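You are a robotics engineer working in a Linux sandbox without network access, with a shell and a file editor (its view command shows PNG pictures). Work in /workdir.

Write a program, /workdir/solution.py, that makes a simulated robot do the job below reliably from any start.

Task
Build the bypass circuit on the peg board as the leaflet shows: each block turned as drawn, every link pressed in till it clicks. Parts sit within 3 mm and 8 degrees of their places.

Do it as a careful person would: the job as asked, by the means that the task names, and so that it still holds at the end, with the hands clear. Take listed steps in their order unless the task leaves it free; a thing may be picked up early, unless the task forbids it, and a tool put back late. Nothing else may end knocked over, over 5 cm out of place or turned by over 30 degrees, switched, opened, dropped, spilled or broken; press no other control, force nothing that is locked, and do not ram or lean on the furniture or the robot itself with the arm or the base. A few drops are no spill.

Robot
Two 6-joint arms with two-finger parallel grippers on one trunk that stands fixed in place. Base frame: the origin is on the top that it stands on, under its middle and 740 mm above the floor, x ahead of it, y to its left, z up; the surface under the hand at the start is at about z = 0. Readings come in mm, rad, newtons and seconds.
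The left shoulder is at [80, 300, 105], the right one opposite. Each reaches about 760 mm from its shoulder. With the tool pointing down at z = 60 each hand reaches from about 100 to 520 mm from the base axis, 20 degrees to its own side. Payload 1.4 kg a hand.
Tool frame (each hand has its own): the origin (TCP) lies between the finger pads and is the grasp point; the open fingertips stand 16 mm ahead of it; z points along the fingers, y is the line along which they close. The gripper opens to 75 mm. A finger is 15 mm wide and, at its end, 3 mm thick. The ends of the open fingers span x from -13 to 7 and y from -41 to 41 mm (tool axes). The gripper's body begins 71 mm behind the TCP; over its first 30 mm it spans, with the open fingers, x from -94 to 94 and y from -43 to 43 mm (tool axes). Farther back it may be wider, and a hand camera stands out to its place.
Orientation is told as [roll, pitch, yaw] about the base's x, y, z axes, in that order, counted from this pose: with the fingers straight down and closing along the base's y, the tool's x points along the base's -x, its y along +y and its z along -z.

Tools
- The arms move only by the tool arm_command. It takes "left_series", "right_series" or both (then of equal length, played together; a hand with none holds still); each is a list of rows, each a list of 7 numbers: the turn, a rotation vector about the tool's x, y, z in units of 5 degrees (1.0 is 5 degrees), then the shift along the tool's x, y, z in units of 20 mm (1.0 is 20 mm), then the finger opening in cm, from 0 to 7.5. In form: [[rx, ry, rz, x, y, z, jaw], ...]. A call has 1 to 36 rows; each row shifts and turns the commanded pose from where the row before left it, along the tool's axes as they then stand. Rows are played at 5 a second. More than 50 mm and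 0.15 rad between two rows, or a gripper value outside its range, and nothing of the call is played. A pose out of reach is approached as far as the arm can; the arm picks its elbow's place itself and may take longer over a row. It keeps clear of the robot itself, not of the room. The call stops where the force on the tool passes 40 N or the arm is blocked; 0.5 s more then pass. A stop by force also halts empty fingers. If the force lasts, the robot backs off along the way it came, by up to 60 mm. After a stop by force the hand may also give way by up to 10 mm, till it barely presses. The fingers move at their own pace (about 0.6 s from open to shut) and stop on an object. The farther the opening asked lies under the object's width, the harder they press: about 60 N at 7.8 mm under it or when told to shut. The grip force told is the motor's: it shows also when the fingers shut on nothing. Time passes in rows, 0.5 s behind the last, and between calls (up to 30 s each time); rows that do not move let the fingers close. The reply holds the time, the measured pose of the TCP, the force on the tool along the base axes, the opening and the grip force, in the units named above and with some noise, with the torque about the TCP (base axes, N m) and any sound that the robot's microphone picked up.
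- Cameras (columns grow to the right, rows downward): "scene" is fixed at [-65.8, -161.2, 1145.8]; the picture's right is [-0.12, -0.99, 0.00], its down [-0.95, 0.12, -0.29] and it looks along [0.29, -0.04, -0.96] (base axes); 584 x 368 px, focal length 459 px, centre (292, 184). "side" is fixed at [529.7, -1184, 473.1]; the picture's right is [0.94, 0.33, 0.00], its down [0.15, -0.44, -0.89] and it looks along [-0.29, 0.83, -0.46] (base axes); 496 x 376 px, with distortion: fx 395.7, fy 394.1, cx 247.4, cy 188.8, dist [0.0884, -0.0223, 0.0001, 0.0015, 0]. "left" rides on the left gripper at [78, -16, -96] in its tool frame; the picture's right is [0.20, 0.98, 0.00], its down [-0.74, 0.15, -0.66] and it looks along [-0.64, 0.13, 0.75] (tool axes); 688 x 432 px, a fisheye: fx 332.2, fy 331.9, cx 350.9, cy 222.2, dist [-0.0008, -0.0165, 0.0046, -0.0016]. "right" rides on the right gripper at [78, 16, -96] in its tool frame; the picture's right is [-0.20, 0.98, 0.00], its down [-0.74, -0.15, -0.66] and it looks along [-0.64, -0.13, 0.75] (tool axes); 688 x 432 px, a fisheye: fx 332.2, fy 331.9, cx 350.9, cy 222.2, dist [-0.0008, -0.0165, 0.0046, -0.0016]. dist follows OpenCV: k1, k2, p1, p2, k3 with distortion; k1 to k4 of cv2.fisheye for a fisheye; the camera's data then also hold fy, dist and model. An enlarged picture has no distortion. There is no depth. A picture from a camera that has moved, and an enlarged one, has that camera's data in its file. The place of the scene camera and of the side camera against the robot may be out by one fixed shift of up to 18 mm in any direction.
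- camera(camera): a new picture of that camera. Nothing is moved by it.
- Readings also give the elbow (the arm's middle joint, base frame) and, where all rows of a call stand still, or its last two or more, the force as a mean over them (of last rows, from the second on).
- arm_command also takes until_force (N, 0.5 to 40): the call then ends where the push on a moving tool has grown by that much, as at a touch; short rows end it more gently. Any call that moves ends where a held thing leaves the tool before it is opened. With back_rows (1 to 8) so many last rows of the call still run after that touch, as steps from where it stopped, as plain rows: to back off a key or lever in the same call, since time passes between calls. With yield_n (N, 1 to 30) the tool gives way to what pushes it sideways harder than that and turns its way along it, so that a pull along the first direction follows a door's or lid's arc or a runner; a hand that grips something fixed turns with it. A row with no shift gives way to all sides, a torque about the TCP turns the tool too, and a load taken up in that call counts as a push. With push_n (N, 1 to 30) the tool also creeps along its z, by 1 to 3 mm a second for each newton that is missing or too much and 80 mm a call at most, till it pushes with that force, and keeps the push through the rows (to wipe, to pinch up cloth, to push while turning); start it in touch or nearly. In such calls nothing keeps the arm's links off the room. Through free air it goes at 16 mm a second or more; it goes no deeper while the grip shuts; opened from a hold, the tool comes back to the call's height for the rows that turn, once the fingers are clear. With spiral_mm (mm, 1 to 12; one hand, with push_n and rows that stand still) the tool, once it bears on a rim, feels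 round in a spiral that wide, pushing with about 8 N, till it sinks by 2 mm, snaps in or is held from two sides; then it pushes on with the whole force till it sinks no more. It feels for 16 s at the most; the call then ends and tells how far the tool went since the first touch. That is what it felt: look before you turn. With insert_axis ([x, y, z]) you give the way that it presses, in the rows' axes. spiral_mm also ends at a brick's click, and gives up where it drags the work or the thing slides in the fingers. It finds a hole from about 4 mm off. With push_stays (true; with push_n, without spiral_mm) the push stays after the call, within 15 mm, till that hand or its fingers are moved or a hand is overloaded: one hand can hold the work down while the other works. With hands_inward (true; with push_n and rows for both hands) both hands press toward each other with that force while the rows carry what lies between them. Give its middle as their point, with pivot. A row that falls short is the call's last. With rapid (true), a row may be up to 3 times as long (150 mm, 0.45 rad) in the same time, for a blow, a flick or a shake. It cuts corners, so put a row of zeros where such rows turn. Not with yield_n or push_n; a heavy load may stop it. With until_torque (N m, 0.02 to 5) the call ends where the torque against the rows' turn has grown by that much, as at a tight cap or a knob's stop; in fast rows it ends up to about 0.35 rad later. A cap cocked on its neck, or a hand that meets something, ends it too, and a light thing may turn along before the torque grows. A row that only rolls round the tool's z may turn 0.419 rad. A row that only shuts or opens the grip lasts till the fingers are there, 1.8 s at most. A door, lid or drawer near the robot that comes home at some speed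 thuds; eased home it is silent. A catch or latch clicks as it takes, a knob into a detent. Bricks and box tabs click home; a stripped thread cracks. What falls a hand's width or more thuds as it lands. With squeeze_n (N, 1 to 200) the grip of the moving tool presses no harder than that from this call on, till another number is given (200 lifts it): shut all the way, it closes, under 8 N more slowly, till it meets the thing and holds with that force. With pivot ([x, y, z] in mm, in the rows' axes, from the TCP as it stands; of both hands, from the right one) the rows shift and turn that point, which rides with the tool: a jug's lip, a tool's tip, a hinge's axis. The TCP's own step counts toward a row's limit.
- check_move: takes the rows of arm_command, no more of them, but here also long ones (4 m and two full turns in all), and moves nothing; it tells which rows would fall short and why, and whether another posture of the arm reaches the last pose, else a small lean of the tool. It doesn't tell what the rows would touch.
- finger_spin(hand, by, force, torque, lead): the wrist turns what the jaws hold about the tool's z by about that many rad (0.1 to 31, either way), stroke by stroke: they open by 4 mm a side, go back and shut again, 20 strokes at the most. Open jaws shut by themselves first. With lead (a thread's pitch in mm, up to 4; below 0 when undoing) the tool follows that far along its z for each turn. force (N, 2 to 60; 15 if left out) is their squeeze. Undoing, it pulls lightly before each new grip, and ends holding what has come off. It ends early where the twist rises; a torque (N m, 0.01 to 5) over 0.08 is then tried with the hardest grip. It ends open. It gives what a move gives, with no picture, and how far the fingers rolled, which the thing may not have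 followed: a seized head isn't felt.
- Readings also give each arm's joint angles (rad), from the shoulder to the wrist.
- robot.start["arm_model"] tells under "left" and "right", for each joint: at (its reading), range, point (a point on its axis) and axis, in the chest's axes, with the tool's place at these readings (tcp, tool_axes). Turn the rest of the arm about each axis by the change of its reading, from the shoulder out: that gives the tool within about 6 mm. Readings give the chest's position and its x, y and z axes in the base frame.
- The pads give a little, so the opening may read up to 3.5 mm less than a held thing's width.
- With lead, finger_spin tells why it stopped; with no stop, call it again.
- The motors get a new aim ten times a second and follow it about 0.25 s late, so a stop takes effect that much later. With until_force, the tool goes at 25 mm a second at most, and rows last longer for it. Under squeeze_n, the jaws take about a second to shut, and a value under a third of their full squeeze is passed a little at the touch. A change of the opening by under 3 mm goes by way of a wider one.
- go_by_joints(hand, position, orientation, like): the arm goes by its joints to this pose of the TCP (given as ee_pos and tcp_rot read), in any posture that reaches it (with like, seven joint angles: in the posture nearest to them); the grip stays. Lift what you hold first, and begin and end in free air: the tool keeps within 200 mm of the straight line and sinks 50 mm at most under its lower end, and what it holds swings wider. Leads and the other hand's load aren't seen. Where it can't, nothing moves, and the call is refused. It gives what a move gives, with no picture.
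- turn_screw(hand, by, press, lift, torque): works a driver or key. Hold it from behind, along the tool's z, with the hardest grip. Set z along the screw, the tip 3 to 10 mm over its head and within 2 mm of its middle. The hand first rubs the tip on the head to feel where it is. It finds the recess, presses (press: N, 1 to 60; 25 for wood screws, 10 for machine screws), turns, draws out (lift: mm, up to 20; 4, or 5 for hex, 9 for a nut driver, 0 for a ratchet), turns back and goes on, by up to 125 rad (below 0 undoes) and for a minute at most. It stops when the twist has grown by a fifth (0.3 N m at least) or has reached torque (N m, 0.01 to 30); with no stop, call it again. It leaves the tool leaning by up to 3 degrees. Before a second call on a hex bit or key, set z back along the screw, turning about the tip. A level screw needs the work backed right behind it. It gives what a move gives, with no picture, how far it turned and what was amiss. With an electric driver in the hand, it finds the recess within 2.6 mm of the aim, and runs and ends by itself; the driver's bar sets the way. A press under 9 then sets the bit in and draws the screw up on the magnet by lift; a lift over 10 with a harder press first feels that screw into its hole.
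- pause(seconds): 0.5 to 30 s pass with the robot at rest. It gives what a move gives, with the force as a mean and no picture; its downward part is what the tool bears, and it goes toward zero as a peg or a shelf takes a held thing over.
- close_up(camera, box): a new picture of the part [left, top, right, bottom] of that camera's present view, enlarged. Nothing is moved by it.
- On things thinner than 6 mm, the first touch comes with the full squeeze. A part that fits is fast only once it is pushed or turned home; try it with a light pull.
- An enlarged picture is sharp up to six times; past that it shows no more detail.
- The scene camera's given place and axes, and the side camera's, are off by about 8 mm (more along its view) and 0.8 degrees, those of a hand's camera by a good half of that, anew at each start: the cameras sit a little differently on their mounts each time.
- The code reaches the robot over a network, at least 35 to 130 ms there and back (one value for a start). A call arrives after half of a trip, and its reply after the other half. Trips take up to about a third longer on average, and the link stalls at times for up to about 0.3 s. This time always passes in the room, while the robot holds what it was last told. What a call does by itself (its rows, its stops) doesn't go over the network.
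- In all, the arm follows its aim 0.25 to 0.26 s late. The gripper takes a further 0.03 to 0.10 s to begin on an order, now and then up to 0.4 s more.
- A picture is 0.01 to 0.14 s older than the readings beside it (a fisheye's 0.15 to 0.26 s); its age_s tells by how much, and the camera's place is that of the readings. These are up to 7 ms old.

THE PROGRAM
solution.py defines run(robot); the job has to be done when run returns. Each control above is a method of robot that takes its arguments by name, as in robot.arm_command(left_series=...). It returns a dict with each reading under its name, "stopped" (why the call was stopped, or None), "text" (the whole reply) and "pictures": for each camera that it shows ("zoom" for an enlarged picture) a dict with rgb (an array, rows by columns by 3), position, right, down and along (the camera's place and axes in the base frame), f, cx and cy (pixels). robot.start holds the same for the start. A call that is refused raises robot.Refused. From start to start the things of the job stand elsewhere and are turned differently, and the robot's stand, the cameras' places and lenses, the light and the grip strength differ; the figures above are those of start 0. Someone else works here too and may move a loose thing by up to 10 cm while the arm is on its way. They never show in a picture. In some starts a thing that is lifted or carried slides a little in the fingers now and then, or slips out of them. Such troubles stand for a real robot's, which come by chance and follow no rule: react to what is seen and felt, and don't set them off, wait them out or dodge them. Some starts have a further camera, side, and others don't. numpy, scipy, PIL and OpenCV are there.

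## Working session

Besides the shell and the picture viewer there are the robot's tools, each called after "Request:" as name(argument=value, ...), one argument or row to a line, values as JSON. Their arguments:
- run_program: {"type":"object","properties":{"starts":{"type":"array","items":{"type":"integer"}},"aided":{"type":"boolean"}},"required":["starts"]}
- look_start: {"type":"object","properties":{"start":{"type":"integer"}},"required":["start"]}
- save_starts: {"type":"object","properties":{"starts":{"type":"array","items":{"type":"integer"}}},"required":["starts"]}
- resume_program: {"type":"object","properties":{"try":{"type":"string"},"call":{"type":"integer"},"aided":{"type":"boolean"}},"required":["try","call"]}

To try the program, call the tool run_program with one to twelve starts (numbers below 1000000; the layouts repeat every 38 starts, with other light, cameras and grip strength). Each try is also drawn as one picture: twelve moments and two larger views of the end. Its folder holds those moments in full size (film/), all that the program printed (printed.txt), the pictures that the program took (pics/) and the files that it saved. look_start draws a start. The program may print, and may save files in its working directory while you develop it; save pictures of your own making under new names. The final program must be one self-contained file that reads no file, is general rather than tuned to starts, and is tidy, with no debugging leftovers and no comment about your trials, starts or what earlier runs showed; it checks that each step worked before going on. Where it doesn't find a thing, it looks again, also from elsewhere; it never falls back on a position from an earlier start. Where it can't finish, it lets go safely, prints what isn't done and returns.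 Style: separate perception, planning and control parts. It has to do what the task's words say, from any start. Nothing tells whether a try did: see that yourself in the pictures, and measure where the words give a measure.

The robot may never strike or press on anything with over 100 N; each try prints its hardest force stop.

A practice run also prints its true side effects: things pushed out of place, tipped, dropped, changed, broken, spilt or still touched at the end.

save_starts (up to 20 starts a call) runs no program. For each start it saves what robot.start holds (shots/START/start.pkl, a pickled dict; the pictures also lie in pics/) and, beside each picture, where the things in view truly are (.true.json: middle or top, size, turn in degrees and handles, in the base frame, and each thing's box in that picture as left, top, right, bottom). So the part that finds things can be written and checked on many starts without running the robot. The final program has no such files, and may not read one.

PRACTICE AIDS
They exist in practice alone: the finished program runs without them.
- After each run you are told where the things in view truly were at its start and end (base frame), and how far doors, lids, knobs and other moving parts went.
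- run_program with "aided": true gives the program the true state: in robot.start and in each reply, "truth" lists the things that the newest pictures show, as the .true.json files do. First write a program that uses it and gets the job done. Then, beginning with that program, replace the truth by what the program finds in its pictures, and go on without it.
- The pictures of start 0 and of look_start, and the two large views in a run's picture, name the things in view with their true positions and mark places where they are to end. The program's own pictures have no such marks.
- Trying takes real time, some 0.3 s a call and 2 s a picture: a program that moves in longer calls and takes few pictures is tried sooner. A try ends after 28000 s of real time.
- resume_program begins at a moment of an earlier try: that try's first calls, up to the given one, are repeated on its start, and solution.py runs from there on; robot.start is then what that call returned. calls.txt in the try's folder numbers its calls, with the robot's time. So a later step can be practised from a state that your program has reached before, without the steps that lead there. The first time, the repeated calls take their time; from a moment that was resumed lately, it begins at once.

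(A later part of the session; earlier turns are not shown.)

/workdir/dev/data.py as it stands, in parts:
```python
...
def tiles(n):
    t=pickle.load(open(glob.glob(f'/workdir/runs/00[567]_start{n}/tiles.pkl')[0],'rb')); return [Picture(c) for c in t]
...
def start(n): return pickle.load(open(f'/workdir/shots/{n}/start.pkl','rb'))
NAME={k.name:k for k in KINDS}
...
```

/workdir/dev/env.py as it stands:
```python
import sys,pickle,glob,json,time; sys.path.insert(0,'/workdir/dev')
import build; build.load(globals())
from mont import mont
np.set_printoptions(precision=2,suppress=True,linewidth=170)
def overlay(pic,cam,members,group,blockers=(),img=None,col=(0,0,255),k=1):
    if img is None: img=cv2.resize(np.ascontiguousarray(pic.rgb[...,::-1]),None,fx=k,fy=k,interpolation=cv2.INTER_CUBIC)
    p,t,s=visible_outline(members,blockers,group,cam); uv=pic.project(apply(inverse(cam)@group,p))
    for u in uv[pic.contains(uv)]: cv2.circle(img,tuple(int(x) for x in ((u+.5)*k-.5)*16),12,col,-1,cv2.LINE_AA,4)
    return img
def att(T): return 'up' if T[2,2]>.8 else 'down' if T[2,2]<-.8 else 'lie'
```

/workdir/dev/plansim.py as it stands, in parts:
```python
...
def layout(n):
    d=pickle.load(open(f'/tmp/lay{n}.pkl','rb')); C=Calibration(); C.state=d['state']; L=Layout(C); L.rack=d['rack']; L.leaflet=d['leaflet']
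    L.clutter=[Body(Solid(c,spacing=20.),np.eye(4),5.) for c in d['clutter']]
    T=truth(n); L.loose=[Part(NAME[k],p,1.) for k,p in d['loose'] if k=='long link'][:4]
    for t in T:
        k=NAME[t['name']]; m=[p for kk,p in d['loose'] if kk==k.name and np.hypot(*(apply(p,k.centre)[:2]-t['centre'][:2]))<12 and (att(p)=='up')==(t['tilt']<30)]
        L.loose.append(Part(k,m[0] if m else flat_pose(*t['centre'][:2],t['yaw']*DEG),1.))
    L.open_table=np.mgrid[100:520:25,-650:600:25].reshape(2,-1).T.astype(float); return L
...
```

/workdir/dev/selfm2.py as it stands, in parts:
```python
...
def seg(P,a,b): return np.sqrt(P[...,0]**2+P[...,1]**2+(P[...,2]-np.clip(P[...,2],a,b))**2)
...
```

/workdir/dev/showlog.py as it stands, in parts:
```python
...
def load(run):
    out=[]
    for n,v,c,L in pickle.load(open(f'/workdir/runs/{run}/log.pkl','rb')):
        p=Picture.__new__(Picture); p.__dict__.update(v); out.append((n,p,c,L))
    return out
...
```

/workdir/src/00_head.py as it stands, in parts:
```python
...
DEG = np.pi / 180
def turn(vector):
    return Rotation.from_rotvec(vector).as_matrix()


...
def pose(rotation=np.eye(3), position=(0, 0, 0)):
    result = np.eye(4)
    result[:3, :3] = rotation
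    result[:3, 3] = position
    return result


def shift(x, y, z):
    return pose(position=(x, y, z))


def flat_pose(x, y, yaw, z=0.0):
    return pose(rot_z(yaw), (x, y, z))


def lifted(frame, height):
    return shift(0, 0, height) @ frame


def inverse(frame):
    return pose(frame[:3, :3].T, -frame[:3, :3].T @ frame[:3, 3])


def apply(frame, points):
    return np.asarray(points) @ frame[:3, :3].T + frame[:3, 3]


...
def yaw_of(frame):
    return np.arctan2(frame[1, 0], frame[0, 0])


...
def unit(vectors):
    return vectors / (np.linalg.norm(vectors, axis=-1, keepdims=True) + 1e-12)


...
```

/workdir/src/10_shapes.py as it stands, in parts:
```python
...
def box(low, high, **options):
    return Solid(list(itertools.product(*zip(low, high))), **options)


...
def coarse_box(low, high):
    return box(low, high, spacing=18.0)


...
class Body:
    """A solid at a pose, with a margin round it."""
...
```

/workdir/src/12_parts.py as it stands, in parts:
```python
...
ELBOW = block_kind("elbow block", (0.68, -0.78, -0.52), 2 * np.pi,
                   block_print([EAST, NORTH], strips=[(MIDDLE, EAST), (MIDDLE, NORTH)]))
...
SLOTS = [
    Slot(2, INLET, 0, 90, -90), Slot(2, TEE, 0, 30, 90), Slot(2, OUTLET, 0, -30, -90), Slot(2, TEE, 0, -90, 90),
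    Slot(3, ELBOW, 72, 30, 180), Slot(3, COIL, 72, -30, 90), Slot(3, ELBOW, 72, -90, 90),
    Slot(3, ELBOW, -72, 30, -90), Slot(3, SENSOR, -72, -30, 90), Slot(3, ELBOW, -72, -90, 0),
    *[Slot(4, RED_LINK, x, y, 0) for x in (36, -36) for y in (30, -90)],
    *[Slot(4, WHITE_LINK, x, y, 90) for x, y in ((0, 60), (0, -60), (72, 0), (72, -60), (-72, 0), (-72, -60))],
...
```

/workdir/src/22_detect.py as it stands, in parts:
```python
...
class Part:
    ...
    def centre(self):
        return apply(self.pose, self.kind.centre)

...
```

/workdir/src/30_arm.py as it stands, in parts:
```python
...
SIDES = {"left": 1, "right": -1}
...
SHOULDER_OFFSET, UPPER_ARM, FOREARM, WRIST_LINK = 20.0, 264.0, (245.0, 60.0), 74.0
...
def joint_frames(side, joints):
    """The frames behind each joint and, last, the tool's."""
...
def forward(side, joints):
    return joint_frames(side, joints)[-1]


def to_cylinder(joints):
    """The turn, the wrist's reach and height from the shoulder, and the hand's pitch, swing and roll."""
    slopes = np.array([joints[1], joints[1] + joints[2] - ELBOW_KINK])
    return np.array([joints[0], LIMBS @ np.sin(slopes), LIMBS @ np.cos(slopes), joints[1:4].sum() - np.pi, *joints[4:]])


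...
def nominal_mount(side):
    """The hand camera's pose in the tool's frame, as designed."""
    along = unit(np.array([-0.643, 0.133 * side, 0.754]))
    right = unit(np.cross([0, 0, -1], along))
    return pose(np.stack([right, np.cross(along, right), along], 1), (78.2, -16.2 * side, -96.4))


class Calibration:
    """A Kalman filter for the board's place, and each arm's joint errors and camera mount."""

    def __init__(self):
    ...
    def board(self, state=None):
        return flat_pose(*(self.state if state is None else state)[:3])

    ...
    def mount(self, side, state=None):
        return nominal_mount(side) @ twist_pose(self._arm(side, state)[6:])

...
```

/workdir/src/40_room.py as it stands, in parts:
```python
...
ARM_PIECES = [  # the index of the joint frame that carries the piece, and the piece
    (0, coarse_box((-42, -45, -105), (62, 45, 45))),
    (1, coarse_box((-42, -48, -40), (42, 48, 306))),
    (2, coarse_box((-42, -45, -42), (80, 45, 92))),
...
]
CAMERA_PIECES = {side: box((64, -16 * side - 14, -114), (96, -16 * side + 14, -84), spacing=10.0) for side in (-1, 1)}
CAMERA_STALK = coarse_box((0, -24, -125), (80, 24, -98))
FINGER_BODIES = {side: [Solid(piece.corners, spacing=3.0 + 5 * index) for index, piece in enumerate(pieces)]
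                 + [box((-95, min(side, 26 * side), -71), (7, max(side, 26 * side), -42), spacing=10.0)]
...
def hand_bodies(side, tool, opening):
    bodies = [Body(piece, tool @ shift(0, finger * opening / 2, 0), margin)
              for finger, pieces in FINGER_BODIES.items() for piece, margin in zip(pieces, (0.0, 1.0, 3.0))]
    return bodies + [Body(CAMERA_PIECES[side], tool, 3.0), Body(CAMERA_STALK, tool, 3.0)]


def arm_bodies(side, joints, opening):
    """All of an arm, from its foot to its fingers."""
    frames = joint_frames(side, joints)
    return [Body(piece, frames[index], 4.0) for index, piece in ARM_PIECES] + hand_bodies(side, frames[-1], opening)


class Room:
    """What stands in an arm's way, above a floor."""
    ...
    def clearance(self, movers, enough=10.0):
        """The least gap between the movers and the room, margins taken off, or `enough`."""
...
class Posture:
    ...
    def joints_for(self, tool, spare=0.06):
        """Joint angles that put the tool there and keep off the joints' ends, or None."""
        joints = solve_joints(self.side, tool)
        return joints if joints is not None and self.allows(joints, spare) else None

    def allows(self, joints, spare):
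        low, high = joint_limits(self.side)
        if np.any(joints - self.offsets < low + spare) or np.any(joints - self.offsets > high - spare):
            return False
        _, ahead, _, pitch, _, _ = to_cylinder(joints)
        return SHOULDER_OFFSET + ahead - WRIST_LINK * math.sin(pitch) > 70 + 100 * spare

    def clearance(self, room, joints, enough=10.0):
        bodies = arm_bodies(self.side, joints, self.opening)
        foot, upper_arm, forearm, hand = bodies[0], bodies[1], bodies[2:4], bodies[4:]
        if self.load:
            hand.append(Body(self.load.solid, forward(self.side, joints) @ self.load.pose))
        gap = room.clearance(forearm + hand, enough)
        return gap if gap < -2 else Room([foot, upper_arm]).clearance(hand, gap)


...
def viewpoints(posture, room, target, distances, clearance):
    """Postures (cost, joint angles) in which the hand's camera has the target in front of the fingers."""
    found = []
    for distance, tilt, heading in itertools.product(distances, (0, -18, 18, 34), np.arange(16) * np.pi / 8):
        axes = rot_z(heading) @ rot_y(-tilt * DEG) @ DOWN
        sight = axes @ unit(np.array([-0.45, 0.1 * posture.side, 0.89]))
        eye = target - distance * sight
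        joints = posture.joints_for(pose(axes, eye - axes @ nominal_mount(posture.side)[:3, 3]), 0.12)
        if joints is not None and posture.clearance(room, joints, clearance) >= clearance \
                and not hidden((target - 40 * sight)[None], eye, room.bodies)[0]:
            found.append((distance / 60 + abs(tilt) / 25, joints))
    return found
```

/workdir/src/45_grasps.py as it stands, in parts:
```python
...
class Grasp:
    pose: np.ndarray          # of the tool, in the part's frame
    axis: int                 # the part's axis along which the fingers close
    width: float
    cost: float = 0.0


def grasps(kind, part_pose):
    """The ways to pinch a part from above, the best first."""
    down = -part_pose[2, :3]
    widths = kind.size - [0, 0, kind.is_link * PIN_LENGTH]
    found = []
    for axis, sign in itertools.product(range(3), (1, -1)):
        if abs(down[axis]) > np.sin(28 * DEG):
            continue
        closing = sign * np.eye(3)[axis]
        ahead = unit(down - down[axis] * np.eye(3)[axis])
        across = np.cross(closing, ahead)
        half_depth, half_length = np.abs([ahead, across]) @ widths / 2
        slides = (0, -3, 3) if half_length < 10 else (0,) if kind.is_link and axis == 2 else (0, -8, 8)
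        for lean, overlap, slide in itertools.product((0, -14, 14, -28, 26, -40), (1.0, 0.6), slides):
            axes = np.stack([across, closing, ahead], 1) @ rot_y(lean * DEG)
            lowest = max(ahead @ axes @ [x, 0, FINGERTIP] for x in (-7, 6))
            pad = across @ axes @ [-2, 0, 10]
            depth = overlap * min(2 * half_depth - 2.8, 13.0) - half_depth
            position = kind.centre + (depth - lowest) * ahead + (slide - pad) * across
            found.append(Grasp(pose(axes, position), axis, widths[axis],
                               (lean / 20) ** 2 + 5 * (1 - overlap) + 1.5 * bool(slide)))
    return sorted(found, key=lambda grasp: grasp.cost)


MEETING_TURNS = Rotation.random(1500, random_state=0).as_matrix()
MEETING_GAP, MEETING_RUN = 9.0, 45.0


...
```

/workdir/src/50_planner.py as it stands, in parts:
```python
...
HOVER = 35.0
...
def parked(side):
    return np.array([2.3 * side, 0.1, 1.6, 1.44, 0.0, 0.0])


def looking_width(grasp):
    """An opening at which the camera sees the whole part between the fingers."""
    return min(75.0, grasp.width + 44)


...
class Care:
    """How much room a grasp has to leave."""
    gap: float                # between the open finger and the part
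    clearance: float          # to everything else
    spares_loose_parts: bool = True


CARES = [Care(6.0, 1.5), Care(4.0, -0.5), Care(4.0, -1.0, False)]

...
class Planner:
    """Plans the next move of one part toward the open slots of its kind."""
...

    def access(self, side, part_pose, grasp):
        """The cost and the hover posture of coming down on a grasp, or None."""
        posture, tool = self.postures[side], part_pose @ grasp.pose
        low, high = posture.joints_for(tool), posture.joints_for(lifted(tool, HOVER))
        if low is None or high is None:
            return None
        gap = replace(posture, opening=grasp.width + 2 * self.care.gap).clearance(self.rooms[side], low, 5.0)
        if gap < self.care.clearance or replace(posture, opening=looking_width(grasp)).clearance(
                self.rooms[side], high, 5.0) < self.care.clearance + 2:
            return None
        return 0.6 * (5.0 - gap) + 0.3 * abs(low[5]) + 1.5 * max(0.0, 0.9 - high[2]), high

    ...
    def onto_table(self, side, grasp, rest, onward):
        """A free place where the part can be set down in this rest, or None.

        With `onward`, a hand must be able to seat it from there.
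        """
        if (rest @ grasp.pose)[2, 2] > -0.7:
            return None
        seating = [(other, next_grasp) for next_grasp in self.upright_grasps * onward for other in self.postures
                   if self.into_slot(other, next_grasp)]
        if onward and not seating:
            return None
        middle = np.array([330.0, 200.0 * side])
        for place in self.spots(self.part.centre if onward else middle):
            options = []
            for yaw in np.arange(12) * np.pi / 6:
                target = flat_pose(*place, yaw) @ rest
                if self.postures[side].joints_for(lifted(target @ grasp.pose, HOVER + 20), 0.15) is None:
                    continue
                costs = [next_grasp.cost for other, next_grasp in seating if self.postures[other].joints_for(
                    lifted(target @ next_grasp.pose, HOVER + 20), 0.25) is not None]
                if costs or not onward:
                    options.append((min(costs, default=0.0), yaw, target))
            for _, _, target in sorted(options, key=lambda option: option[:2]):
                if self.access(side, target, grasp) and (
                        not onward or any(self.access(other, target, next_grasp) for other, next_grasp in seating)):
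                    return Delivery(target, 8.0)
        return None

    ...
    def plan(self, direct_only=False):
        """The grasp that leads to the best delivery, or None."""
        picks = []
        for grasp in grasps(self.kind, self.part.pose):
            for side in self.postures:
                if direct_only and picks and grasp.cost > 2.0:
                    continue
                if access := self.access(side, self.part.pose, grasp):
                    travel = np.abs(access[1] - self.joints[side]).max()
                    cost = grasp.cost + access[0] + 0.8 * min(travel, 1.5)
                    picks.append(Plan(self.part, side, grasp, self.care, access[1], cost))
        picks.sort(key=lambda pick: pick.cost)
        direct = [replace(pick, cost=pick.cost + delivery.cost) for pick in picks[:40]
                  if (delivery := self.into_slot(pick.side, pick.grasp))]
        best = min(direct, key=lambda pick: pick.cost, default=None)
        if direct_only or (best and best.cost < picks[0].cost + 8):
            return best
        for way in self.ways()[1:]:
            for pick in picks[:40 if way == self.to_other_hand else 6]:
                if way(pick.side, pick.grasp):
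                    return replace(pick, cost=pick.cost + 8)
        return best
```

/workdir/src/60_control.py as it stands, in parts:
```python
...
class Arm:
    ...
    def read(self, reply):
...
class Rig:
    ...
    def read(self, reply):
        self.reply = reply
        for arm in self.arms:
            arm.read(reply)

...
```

```bash
cd /workdir/dev && export OMP_NUM_THREADS=1 && python3 - <<'EOF'
exec(open('selfm2.py').read().split('rg=')[0])
def gap(x):
    C=np.array([[x[0],x[1],x[2]],[x[3],0,x[4]],[x[5],0,x[6]],[-44,0,x[7]]]); R=x[8:12]
    U=np.einsum('nij,kj->nki',TU[:,:3,:3],C)+TU[:,None,:3,3]
    return seg(U,0,264)-R
rg=np.random.default_rng(0)
for k in range(3):
    x=np.r_[83,-22,-120,-40,-68,-11,7,-130,60,106,90,62]+rg.normal(0,4,12)
    for t in (3,1.5,.8): x=minimize(loss,x,args=(t,),method='L-BFGS-B',options=dict(maxiter=150)).x
    m=gap(x).min(1); p=m>0; print((p&~ok).sum(),(~p&ok).sum(),x.round(),np.bincount(gap(x).argmin(1)),np.sort(m[~ok])[::-1][:8],np.sort(m[ok])[:8])
EOF
```

```text
23 24 [  84.  -22. -128.  -36.  -68.  -23.   19. -126.   62.  116.  100.   62.] [115 356  26] [5.89 4.89 4.8  4.56 4.49 4.42 4.22 4.03] [-10.16  -8.98  -8.94  -6.77  -6.67  -4.38  -4.28  -3.76]
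23 24 [  84.  -22. -128.  -36.  -68.  -23.   19. -126.   62.  116.  100.   63.] [115 356  26] [5.89 4.89 4.8  4.56 4.49 4.42 4.22 4.03] [-10.16  -8.97  -8.94  -6.77  -6.67  -4.38  -4.28  -3.76]
23 24 [  84.  -22. -128.  -36.  -68.  -23.   19. -131.   62.  116.  100.   63.] [115 356  26] [5.88 4.89 4.8  4.56 4.49 4.42 4.21 4.03] [-10.16  -8.98  -8.94  -6.77  -6.67  -4.38  -4.28  -3.77]
```

```bash
cd /workdir/dev && export OMP_NUM_THREADS=1 && python3 - <<'EOF'
import re
def sub(f,a,b):
    s=open(f).read(); assert s.count(a)==1,(f,a,s.count(a)); open(f,'w').write(s.replace(a,b))
f='../src/40_room.py'
sub(f,'''    (0, coarse_box((-42, -45, -105), (62, 45, 45))),
    (1, coarse_box((-42, -48, -40), (42, 48, 306))),''','''    (0, coarse_box((-36, -36, -105), (36, 36, 0))),
    (1, coarse_box((-36, -42, -36), (36, 42, 306))),''')
sub(f,'''CAMERA_PIECES = {side: box((64, -16 * side - 14, -114), (96, -16 * side + 14, -84), spacing=10.0) for side in (-1, 1)}
CAMERA_STALK = coarse_box((0, -24, -125), (80, 24, -98))
''','''CAMERA_CASE = box((-12, -12, -22), (12, 12, 2), spacing=8.0)
CAMERA_STALK = coarse_box((0, -24, -125), (80, 24, -100))
KEEP_OUT = [((84, -22, -128), 65), ((-36, 0, -68), 119), ((-23, 0, 19), 103)]   # spheres that bar the upper arm's axis
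''')
sub(f,"[Body(CAMERA_PIECES[side], tool, 3.0), Body(CAMERA_STALK, tool, 3.0)]","[Body(CAMERA_CASE, tool @ MOUNTS[side], 3.0), Body(CAMERA_STALK, tool, 3.0)]")
sub(f,'''        _, ahead, _, pitch, _, _ = to_cylinder(joints)
        return SHOULDER_OFFSET + ahead - WRIST_LINK * math.sin(pitch) > 70 + 100 * spare
''','''        _, ahead, _, pitch, _, _ = to_cylinder(joints)
        if SHOULDER_OFFSET + ahead - WRIST_LINK * math.sin(pitch) < 70 + 100 * spare:
            return False
        if ahead > 330:
            return True
        frames = joint_frames(self.side, joints - self.offsets)
        centres = apply(inverse(frames[1]) @ frames[-1], [np.multiply(centre, (1, self.side, 1)) for centre, _ in KEEP_OUT])
        centres[:, 2] -= np.clip(centres[:, 2], 0, UPPER_ARM)
        return np.all(np.linalg.norm(centres, axis=1) > [radius + 50 * spare for _, radius in KEEP_OUT])
''')
sub(f,'''        bodies = arm_bodies(self.side, joints, self.opening)
        foot, upper_arm, forearm, hand = bodies[0], bodies[1], bodies[2:4], bodies[4:]
        if self.load:
            hand.append(Body(self.load.solid, forward(self.side, joints) @ self.load.pose))
        gap = room.clearance(forearm + hand, enough)
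        return gap if gap < -2 else Room([foot, upper_arm]).clearance(hand, gap)
''','''        bodies = arm_bodies(self.side, joints, self.opening)[2:]
        if self.load:
            bodies.append(Body(self.load.solid, forward(self.side, joints) @ self.load.pose))
        return room.clearance(bodies, enough)
''')
sub(f,"nominal_mount(posture.side)[:3, 3]","MOUNTS[posture.side][:3, 3]")
f='../src/30_arm.py'
sub(f,'''(78.2, -16.2 * side, -96.4))

''','''(78.2, -16.2 * side, -96.4))


MOUNTS = {side: nominal_mount(side) for side in SIDES.values()}

''')
sub(f,"return nominal_mount(side) @ twist_pose","return MOUNTS[side] @ twist_pose")
f='../src/45_grasps.py'
sub(f,'''    cost: float = 0.0

''','''    cost: float = 0.0
    entry: np.ndarray = None  # the tool's pose before the fingers close, which may turn the part
    span: float = None        # the width that the part shows to the fingers then

    def __post_init__(self):
        if self.entry is None:
            self.entry, self.span = self.pose, self.width

''')
sub(f,"(0, -14, 14, -28, 26, -40)","(0, -14, 14, -28, 26, -38, -46)")
sub(f,'''

MEETING_TURNS =''','''

def skewed(kind, grasp):
    """Variants of a grasp that meet the part at an angle and turn it square as the fingers close."""
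    if kind.is_link and grasp.axis == 0 or grasp.cost % 1 == 0.5:
        return
    closing = grasp.pose[:3, 1]
    along = unit(np.eye(3)[np.argmax(np.abs(grasp.pose[:3, 2]))])
    for yaw, roll in itertools.product((0, -15, 15, -30, 30), (0, -20, 20) if kind.is_link else (0,)):
        if yaw or roll:
            rotation = turn(along * yaw * DEG) @ turn(np.cross(closing, along) * roll * DEG)
            entry = pose(rotation, kind.centre - rotation @ kind.centre) @ grasp.pose
            span = grasp.width + 30 * math.sin(abs(yaw) * DEG) + 12 * math.sin(abs(roll) * DEG)
            yield replace(grasp, entry=entry, span=span, cost=grasp.cost + (abs(yaw) + abs(roll)) / 10)


MEETING_TURNS =''')
sub(f," or grasp.cost % 1 == 0.5","")
f='../src/50_planner.py'
sub(f,"min(75.0, grasp.width + 44)","min(75.0, grasp.span + 44)")
sub(f,'''    spares_loose_parts: bool = True
''','''    skews: bool = False
    spares_loose_parts: bool = True
''')
sub(f,"Care(4.0, -1.0, False)]","Care(4.0, -0.5, True), Care(4.0, -4.0, True, False)]")
sub(f,'''    def access(self, side, part_pose, grasp):
        """The cost and the hover posture of coming down on a grasp, or None."""
        posture, tool = self.postures[side], part_pose @ grasp.pose
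        low, high = posture.joints_for(tool), posture.joints_for(lifted(tool, HOVER))
        if low is None or high is None:
            return None
        gap = replace(posture, opening=grasp.width + 2 * self.care.gap).clearance(self.rooms[side], low, 5.0)
''','''    def access(self, side, part_pose, grasp, picking=False):
        """The cost and the hover posture of picking along the fingers or of placing from above, or None."""
        posture, tool = self.postures[side], part_pose @ (grasp.entry if picking else grasp.pose)
        low = posture.joints_for(tool)
        high = None if low is None else posture.joints_for(backed(tool, HOVER) if picking else lifted(tool, HOVER))
        if high is None:
            return None
        opening = (grasp.span if picking else grasp.width) + 2 * self.care.gap
        gap = replace(posture, opening=opening).clearance(self.rooms[side], low, 5.0)
''')
sub(f,"any(self.access(other, target, next_grasp) for","any(self.access(other, target, next_grasp, True) for")
sub(f,'''        picks = []
        for grasp in grasps(self.kind, self.part.pose):
''','''        picks, options = [], grasps(self.kind, self.part.pose)
        if self.care.skews:
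            options = [variant for grasp in options for variant in skewed(self.kind, grasp)]
        for grasp in options:
''')
sub(f,"self.access(side, self.part.pose, grasp):","self.access(side, self.part.pose, grasp, True):")
sub('../src/00_head.py','''def inverse(''','''def backed(tool, distance):
    return tool @ shift(0, 0, -distance)


def inverse(''')
open('ed.py','w').write('''def sub(f,a,b):
    import glob
    f=glob.glob('/workdir/src/'+f+'*.py')[0] if '/' not in f else f
    s=open(f).read(); assert s.count(a)==1,(f,a,s.count(a)); open(f,'w').write(s.replace(a,b))
''')
EOF
(python3 plansim.py 0 1 2 3 4 5 6 7 8 9 > /tmp/a.txt 2>&1 & python3 plansim.py 10 11 12 13 14 15 16 17 18 19 > /tmp/b.txt 2>&1; wait; cat /tmp/a.txt /tmp/b.txt)
```

```text
0 18 3s/1s R R R R(3) R R R R R R(2)^149 R R(2) R R R R(5)>R R(4)>R^130 R(4)>R 
1 20 3s/1s L L L L L L L L L L L L L L L L R(2) L L(4) R(7) 
2 20 3s/1s R R R(2) R R(2) R R R R R R(2) R(2) R R R R R R R(4)H^287^174>R R>R 
3 20 4s/1s L L(2) L L(2) L L L L L L R R(2) R(2) L L L R L LH^164^165>L RH^176^151>L 
4 20 2s/1s R R R R R R R R R R R R R R(3) R R(5) R R R R(2)>R 
5 20 4s/1s L L R L>L L(2) L L R L^150 L R R(2) R R R R R R(2) RH^178^148>L LH^162^148>R 
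6 20 3s/1s R R L>R L(4)>R R R R R(2) R R R R R R R R R R R R(4) 
7 19 2s/1s L L L L^149 L L L L L L(2) R R R R R L(2) L(2) R R 
8 19 4s/1s L(2) R R(2) R(2) R R R R R STUCK[('elbow block', array([626., -58.,   8.]), 'up')] R R R R(2) R(2) R R R RH^164^153>R RH^159^148>R 
9 20 3s/1s R R R R(2) R R R R R R(2) R R(4) R R R R R R R R(2)>R 
10 20 3s/1s L L L L>L L L L L L L(2) R L R R R L R L R Rc2(9)^214 
11 20 4s/1s R R R R(4) R R(2) R R R R(2) R R R R(5)^142 R R R R R(2)H^157^151>R RH^183^153>R 
12 20 3s/1s R(2)^133 L(2) L L(4) R L L L(2) L(2) R(2) R R R R R R R R L(2) RH^190!NOPATH ^148>R 
13 20 3s/1s R R R L(4)^137>R R R R R L>R R(4) R(2) R R R R R R R R Rc2(5) 
14 20 4s/1s R R R(4) R(4) R R R R R R R R(4) R R R R R R RH^219^150>R RH^156^174>R 
15 20 4s/1s L L L(2) L L L L L L L>L(2) R(4)^163 R R R L L L(2) RH^243^210 L(4) RH^150^168 
16 19 3s/1s R R(2) R R R R R R R(4) L>R R R R R R R R R(2)>R R(2)>R 
17 19 10s/1s L L L L>L L L L(2) L L(2) L>L>L>L>L>L>L>L>L>L>L>L>L>L>L>L>L>L>L>L>L>L>L>L>L>L>L>L>L>L>L>L>L>L>L>L(2) L R R L R(2) R R RH^196^154>L RH^186^142 
18 19 3s/1s R R R(2) L>R R(2) R R R(2) R R R R R(2) R R R R R R 
19 20 3s/1s R R L>L L(5)>R L(2) L L L R R R R L L R R R R(2) R R(2)>R 
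```

```bash
cd /workdir/dev && export OMP_NUM_THREADS=1 && python3 - <<'EOF'
from data import *
ims=[]
for n,(x,y) in ((8,(626,-58)),(10,(610,-271))):
    im=cv2.imread(f'/tmp/top{n}.png'); c=int((740-y)/2); ims.append(cv2.resize(im[0:220,c-160:c+160],None,fx=2,fy=2,interpolation=cv2.INTER_CUBIC))
    d=pickle.load(open(f'/tmp/lay{n}.pkl','rb')); print(n,d['state'][:3],d['leaflet'][:2,3],yaw_of(d['leaflet'])/DEG,[(c.min(0),c.max(0)) for c in d['clutter']])
s=start(8); print(s['pictures']['side']['rgb'].shape)
ims.append(cv2.resize(s['pictures']['side']['rgb'][...,::-1],(580,440)))
cv2.imwrite('/tmp/o.png',np.hstack(ims))
EOF
```

```text
8 [ 359.79 -249.97    0.  ] [ 545.56 -327.22] 0.7816489723478947 [(array([686.,  94.,   0.]), array([758., 452.,  55.])), (array([620., 204.,   0.]), array([672., 280.,  55.])), (array([610., 294.,   0.]), array([678., 424.,  55.]))]
10 [360.51  50.23   0.  ] [551.17 -14.16] 0.26904866687405093 [(array([686., 396.,   0.]), array([758., 738.,  55.])), (array([618., 508.,   0.]), array([676., 578.,  55.])), (array([ 612., -556.,    0.]), array([ 758., -288.,   55.])), (array([606., 600.,   0.]), array([678., 718.,  55.]))]
(376, 496, 3)
```

View /tmp/o.png

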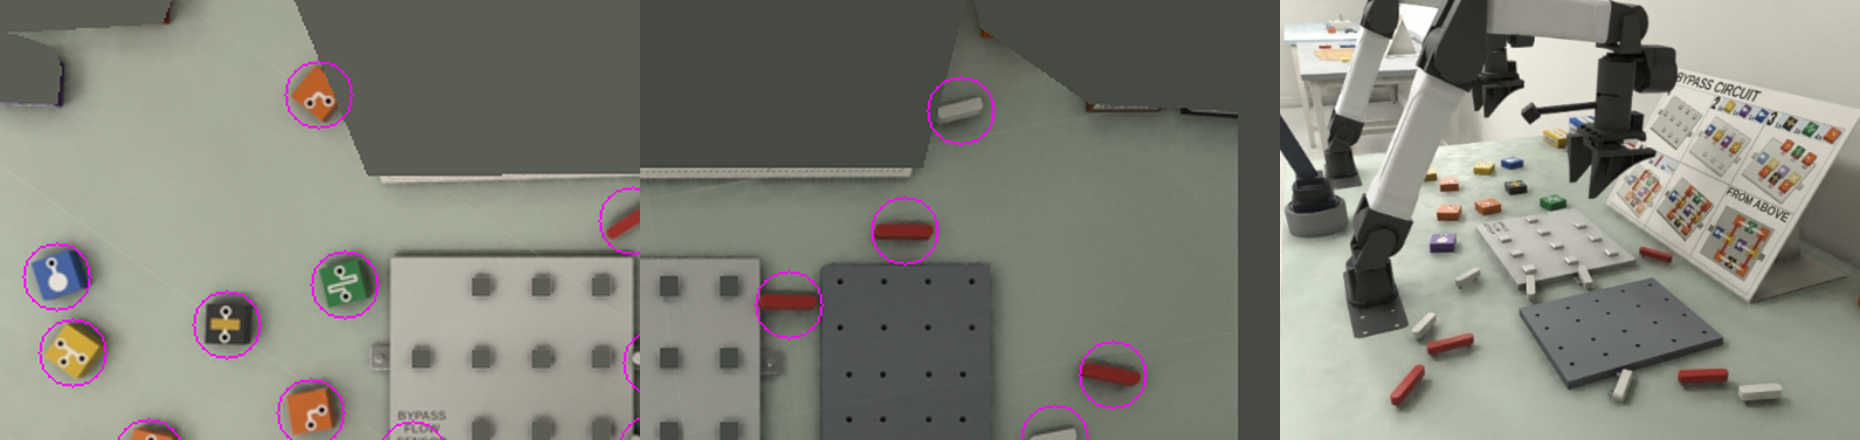

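```bash
cd /workdir/dev && export OMP_NUM_THREADS=1 && python3 - <<'EOF'
from plansim import *
L=layout(17); J={s:parked(s) for s in (1,-1)}; print(L.board[:2,3],L.leaflet[:2,3]); 
print([(p.kind.name[:3],p.centre.round().tolist(),att(p.pose)) for p in L.loose if np.linalg.norm(p.centre-L.board[:3,3])<220])
L.loose=[p for p in L.loose if p.kind.is_link]; p=Part(ELBOW,flat_pose(200,100,0),1.)
for s in SLOTS[4:10]:
  if s.kind is ELBOW:
    L.filled=[x for x in SLOTS[:10] if x is not s]
    for care in CARES[:2]:
        P=Planner(L,p,[s],J,care); print(s,len(P.slots),[(side,round(g.cost,1)) for side in (1,-1) for g in P.upright_grasps if P.into_slot(side,g)][:5])
EOF
```

```text
[361.39  48.86] [535.68  -3.51]
[('lon', [267.0, -61.0, 16.0], 'up'), ('coi', [405.0, 245.0, 9.0], 'up'), ('elb', [184.0, 69.0, 9.0], 'up'), ('sho', [299.0, 250.0, 12.0], 'up'), ('sho', [231.0, -6.0, 6.0], 'lie'), ('sho', [487.0, -74.0, 9.0], 'down')]
elbow block at (72, 30) on the board 1 [(1, 0.0), (1, 0.0), (1, 0.5), (1, 0.5), (1, 0.5)]
elbow block at (72, 30) on the board 1 [(1, 0.0), (1, 0.0), (1, 0.5), (1, 0.5), (1, 0.5)]
elbow block at (72, -90) on the board 1 [(1, 2.0), (1, 2.0), (-1, 0.5), (-1, 0.5), (-1, 1.7)]
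elbow block at (72, -90) on the board 1 [(1, 2.0), (1, 2.0), (-1, 0.5), (-1, 0.5), (-1, 1.7)]
elbow block at (-72, 30) on the board 1 [(1, 0.0), (1, 0.0), (1, 0.5), (1, 0.5), (1, 0.5)]
elbow block at (-72, 30) on the board 1 [(1, 0.0), (1, 0.0), (1, 0.5), (1, 0.5), (1, 0.5)]
elbow block at (-72, -90) on the board 0 []
elbow block at (-72, -90) on the board 0 []
```

```bash
cd /workdir/dev && cat t3.py t5.py; grep -n -i -m6 "heard\|click" ../runs/012_start7/out.txt | cut -c1-330; grep -n -i "stop\|force" ../runs/014_start3/out.txt | head -5 | cut -c1-250; python3 - <<'EOF'
import pickle
t=pickle.load(open('/workdir/runs/005_start0/tiles.pkl','rb'))
for c in t[:3]: print({k:(v.shape if k=='rgb' else v) for k,v in c.items() if k in('rgb','f','cx','cy','fy','dist')})
print(len(t))
EOF
sed -n '/def run/,$p' ../runs/007_start15/solution.py
```

```text
from data import *
big=pickle.load(open('/tmp/big.pkl','rb'))
R={}
for n in range(20):
    p=scene(n); cam,B,Rk,_=big[n]; T=truth(n)
    def col(P): return p.sample(p.project(apply(inverse(cam),P))[None])[0]
    G=np.stack(np.meshgrid(np.arange(130,520,10),np.arange(-600,500,10),[0]),-1).reshape(-1,3).astype(float); G=G[p.contains(p.project(apply(inverse(cam),G)))]
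    tab=np.median(col(G),0); R.setdefault('table',[]).append(tab)
    R.setdefault('board',[]).append(np.median(col(apply(B,[[36,y,0] for y in range(-100,100,5)])*[1,1,0]+[0,0,12]),0)/tab)
    R.setdefault('rack',[]).append(np.median(col(apply(Rk,[[x,0,13] for x in range(-90,90,5)])),0)/tab)
    # common offset by blocks
    bl=[t for t in T if 'block' in t['name']]; M=[(NAME[t['name']].shape,flat_pose(*t['centre'][:2],t['yaw']*DEG+np.pi*('tee' in t['name']))) for t in bl]
    c=np.mean([m[1][:3,3] for m in M],0); M=[(s,shift(*-c)@f) for s,f in M]
    s=search_poses(M,(p,cam),shift(*c),twist_grid(0,0,(2*DEG,1*DEG),(36,2),(36,2),0),3,best=1)[0]; f=fit_pose(M,[(p,cam)],s,spread(1,2,10,10),reaches=(5,3,2,1.5))
    off=f.pose@shift(*-c); big[n]=(cam,B,Rk,_,off)
    for t in T:
        if t['tilt']>1: continue
        k=NAME[t['name']]; F=off@flat_pose(*t['centre'][:2],t['yaw']*DEG)
        pts=[[x,y,18] for x in (-15,15) for y in (-15,15)] if not k.is_link else [[x,0,18] for x in (-10,0,10)]
        R.setdefault(k.name,[]).append(np.median(col(apply(F,pts)),0)/tab)
    print(n,round(f.support,2),(f.pose[:3,3]-c).round(),end='; ')
pickle.dump(big,open('/tmp/big2.pkl','wb')); print()
for k,v in R.items():
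    v=np.array(v); l=np.log(v); f=np.c_[l[:,0]-l[:,1],l[:,2]-l[:,1],l.mean(1)]
    print(k,np.median(v,0),'logchroma med',np.median(f,0),'p3',np.percentile(f,3,axis=0),'p97',np.percentile(f,97,axis=0))
from data import *
big=pickle.load(open('/tmp/big2.pkl','rb')); ims=[]
n,K,c=11,WHITE_LINK,(308,-397)
p=scene(n); cam,B,Rk,Lf,off=big[n]; X=inverse(levelled(off)); cam=X@cam; v=(p,cam)
for yaw in (160,150,170):
    f=identify(v,K,np.array([304,-398,16.]),yaw*DEG,True,[],[]); print(f.support,f.score,yaw_of(f.pose)/DEG,apply(f.pose,K.centre))
    u=p.project(apply(inverse(cam),[308,-397,8])).astype(int); im=overlay(p,cam,[(K.shape,np.eye(4))],f.pose,k=5); ims.append(im[u[1]*5-200:u[1]*5+200,u[0]*5-200:u[0]*5+200])
cv2.imwrite('m1.png',np.hstack(ims))
137:  push 11 [ 0.75 -1.3  -2.25] [-0.11, -0.08, 2.73] 11.0 None ['heard'] 
28:stopped in row 3 (left hand): the force on the tool changed by as much as was asked; the commanded pose now lies on the row's line, as far along as the tool got 3.898720841512006 [-1.1  1.8  3.4]
52:stopped in row 4 (left hand): the force on the tool changed by as much as was asked; the commanded pose now lies on the row's line, as far along as the tool got 2.4084502909813033 [-0.2  1.4  0.4]
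{'f': 459.2, 'cx': 292.0, 'cy': 184.0, 'rgb': (368, 584, 3)}
{'f': 1210.4, 'cx': 769.3, 'cy': 424.1, 'rgb': (368, 584, 3)}
{'f': 1210.4, 'cx': 769.3, 'cy': 186.4, 'rgb': (368, 584, 3)}
10
def run(robot):
    sh={'r':robot.start}; R=Arm(robot,'right',sh); L=Arm(robot,'left',sh)
    for A in (R,L):
        s=SIDE[A.h]; q=q_std(A.r,A.h)
        A.joint(None,[q[0],-0.35,2.0,1.45,0,0])
        A.joint(None,[s*2.3,0.1,1.6,1.44,0,0])
    c=robot.camera(camera='scene')['pictures']['scene']; pics=[c]
    X,Y=np.meshgrid(np.arange(-20,720,20),np.arange(-860,720,20)); P=np.stack([X.ravel(),Y.ravel(),0*X.ravel()],1)-c['position']
    d=P@c['along']; u=c['f']*(P@c['right'])/d+c['cx']; v=c['f']*(P@c['down'])/d+c['cy']
    z=np.median(d)/c['f']/1.0; H,W=c['rgb'].shape[:2]
    ok=(u>0)&(u<W)&(v>0)&(v<H); u,v=u[ok],v[ok]
    w,h=W/z,H/z
    nx=int(np.ceil((u.max()-u.min())/(w*.95))); ny=int(np.ceil((v.max()-v.min())/(h*.95)))
    for a in np.linspace(u.min(),u.max()-w,nx):
        for b in np.linspace(v.min(),v.max()-h,ny):
            if ((u>a)&(u<a+w)&(v>b)&(v<b+h)).sum()>5:
                pics.append(robot.close_up(camera='scene',box=[float(a),float(b),float(a+w),float(b+h)])['pictures']['zoom'])
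    pickle.dump(pics,open('tiles.pkl','wb'))
```

```bash
cd /workdir && df -h . | tail -1; du -sh runs; ls runs/014_start3/pics | head -8; head -c 600 runs/014_start3/calls.txt
python3 - <<'EOF'
import sys; sys.path.insert(0,'/workdir/dev')
from data import *
import os
for n in (0,7,16,18):
    d=pickle.load(open(f'/tmp/lay{n}.pkl','rb')); print(n,d['state'][:2],d['rack'][:2,3],[apply(p,NAME[k].centre)[:2].round().tolist() for k,p in d['loose'] if k=='long link'])
ims=[cv2.resize(cv2.imread(f'/tmp/top{n}.png'),None,fx=1,fy=1) for n in (0,7,16,18)]
cv2.imwrite('/tmp/o.png',np.vstack([np.hstack(ims[:2]),np.hstack(ims[2:])]))
EOF
```

```text
/dev/vda        252G  2.4G   79G   3% /
803M	runs
000_left.json
000_left.png
000_right.json
000_right.png
000_scene.json
000_scene.png
000_side.json
000_side.png
1 3.6 s arm_command
2 7.2 s arm_command
3 9.8 s arm_command
4 13.3 s arm_command
5 14.4 s pause
6 14.4 s camera
7 17.4 s arm_command
8 18.4 s pause
9 18.5 s camera
10 21.7 s arm_command
11 22.8 s pause
12 22.8 s camera
13 27.8 s arm_command
14 35.0 s arm_command
15 36.0 s pause
16 36.1 s camera
17 37.8 s arm_command
18 38.9 s pause
19 39.0 s camera
20 40.4 s arm_command
21 41.8 s arm_command
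22 42.9 s pause
23 42.9 s camera
24 43.2 s camera
25 43.3 s close_up
26 45.9 s arm_command
27 47.0 s pause
28 47.0 s camera
29 47.3 s camera
30 47.4 s close_up
31 49.1 s arm_command
32 51.2 s arm_command
30 [ 360.21 -350.38] [ 346.05 -618.79] [[568.0, -676.0], [443.0, -503.0]]
7 [310.34   0.74] [ 295.46 -268.56] [[512.0, -358.0], [460.0, -110.0], [465.0, -318.0]]
16 [ 360.44 -249.5 ] [ 346.59 -518.34] [[256.0, -392.0], [485.0, -655.0], [346.0, -405.0]]
18 [ 363.03 -251.07] [ 344.89 -519.14] [[326.0, -632.0], [228.0, -310.0], [433.0, -721.0]]
```

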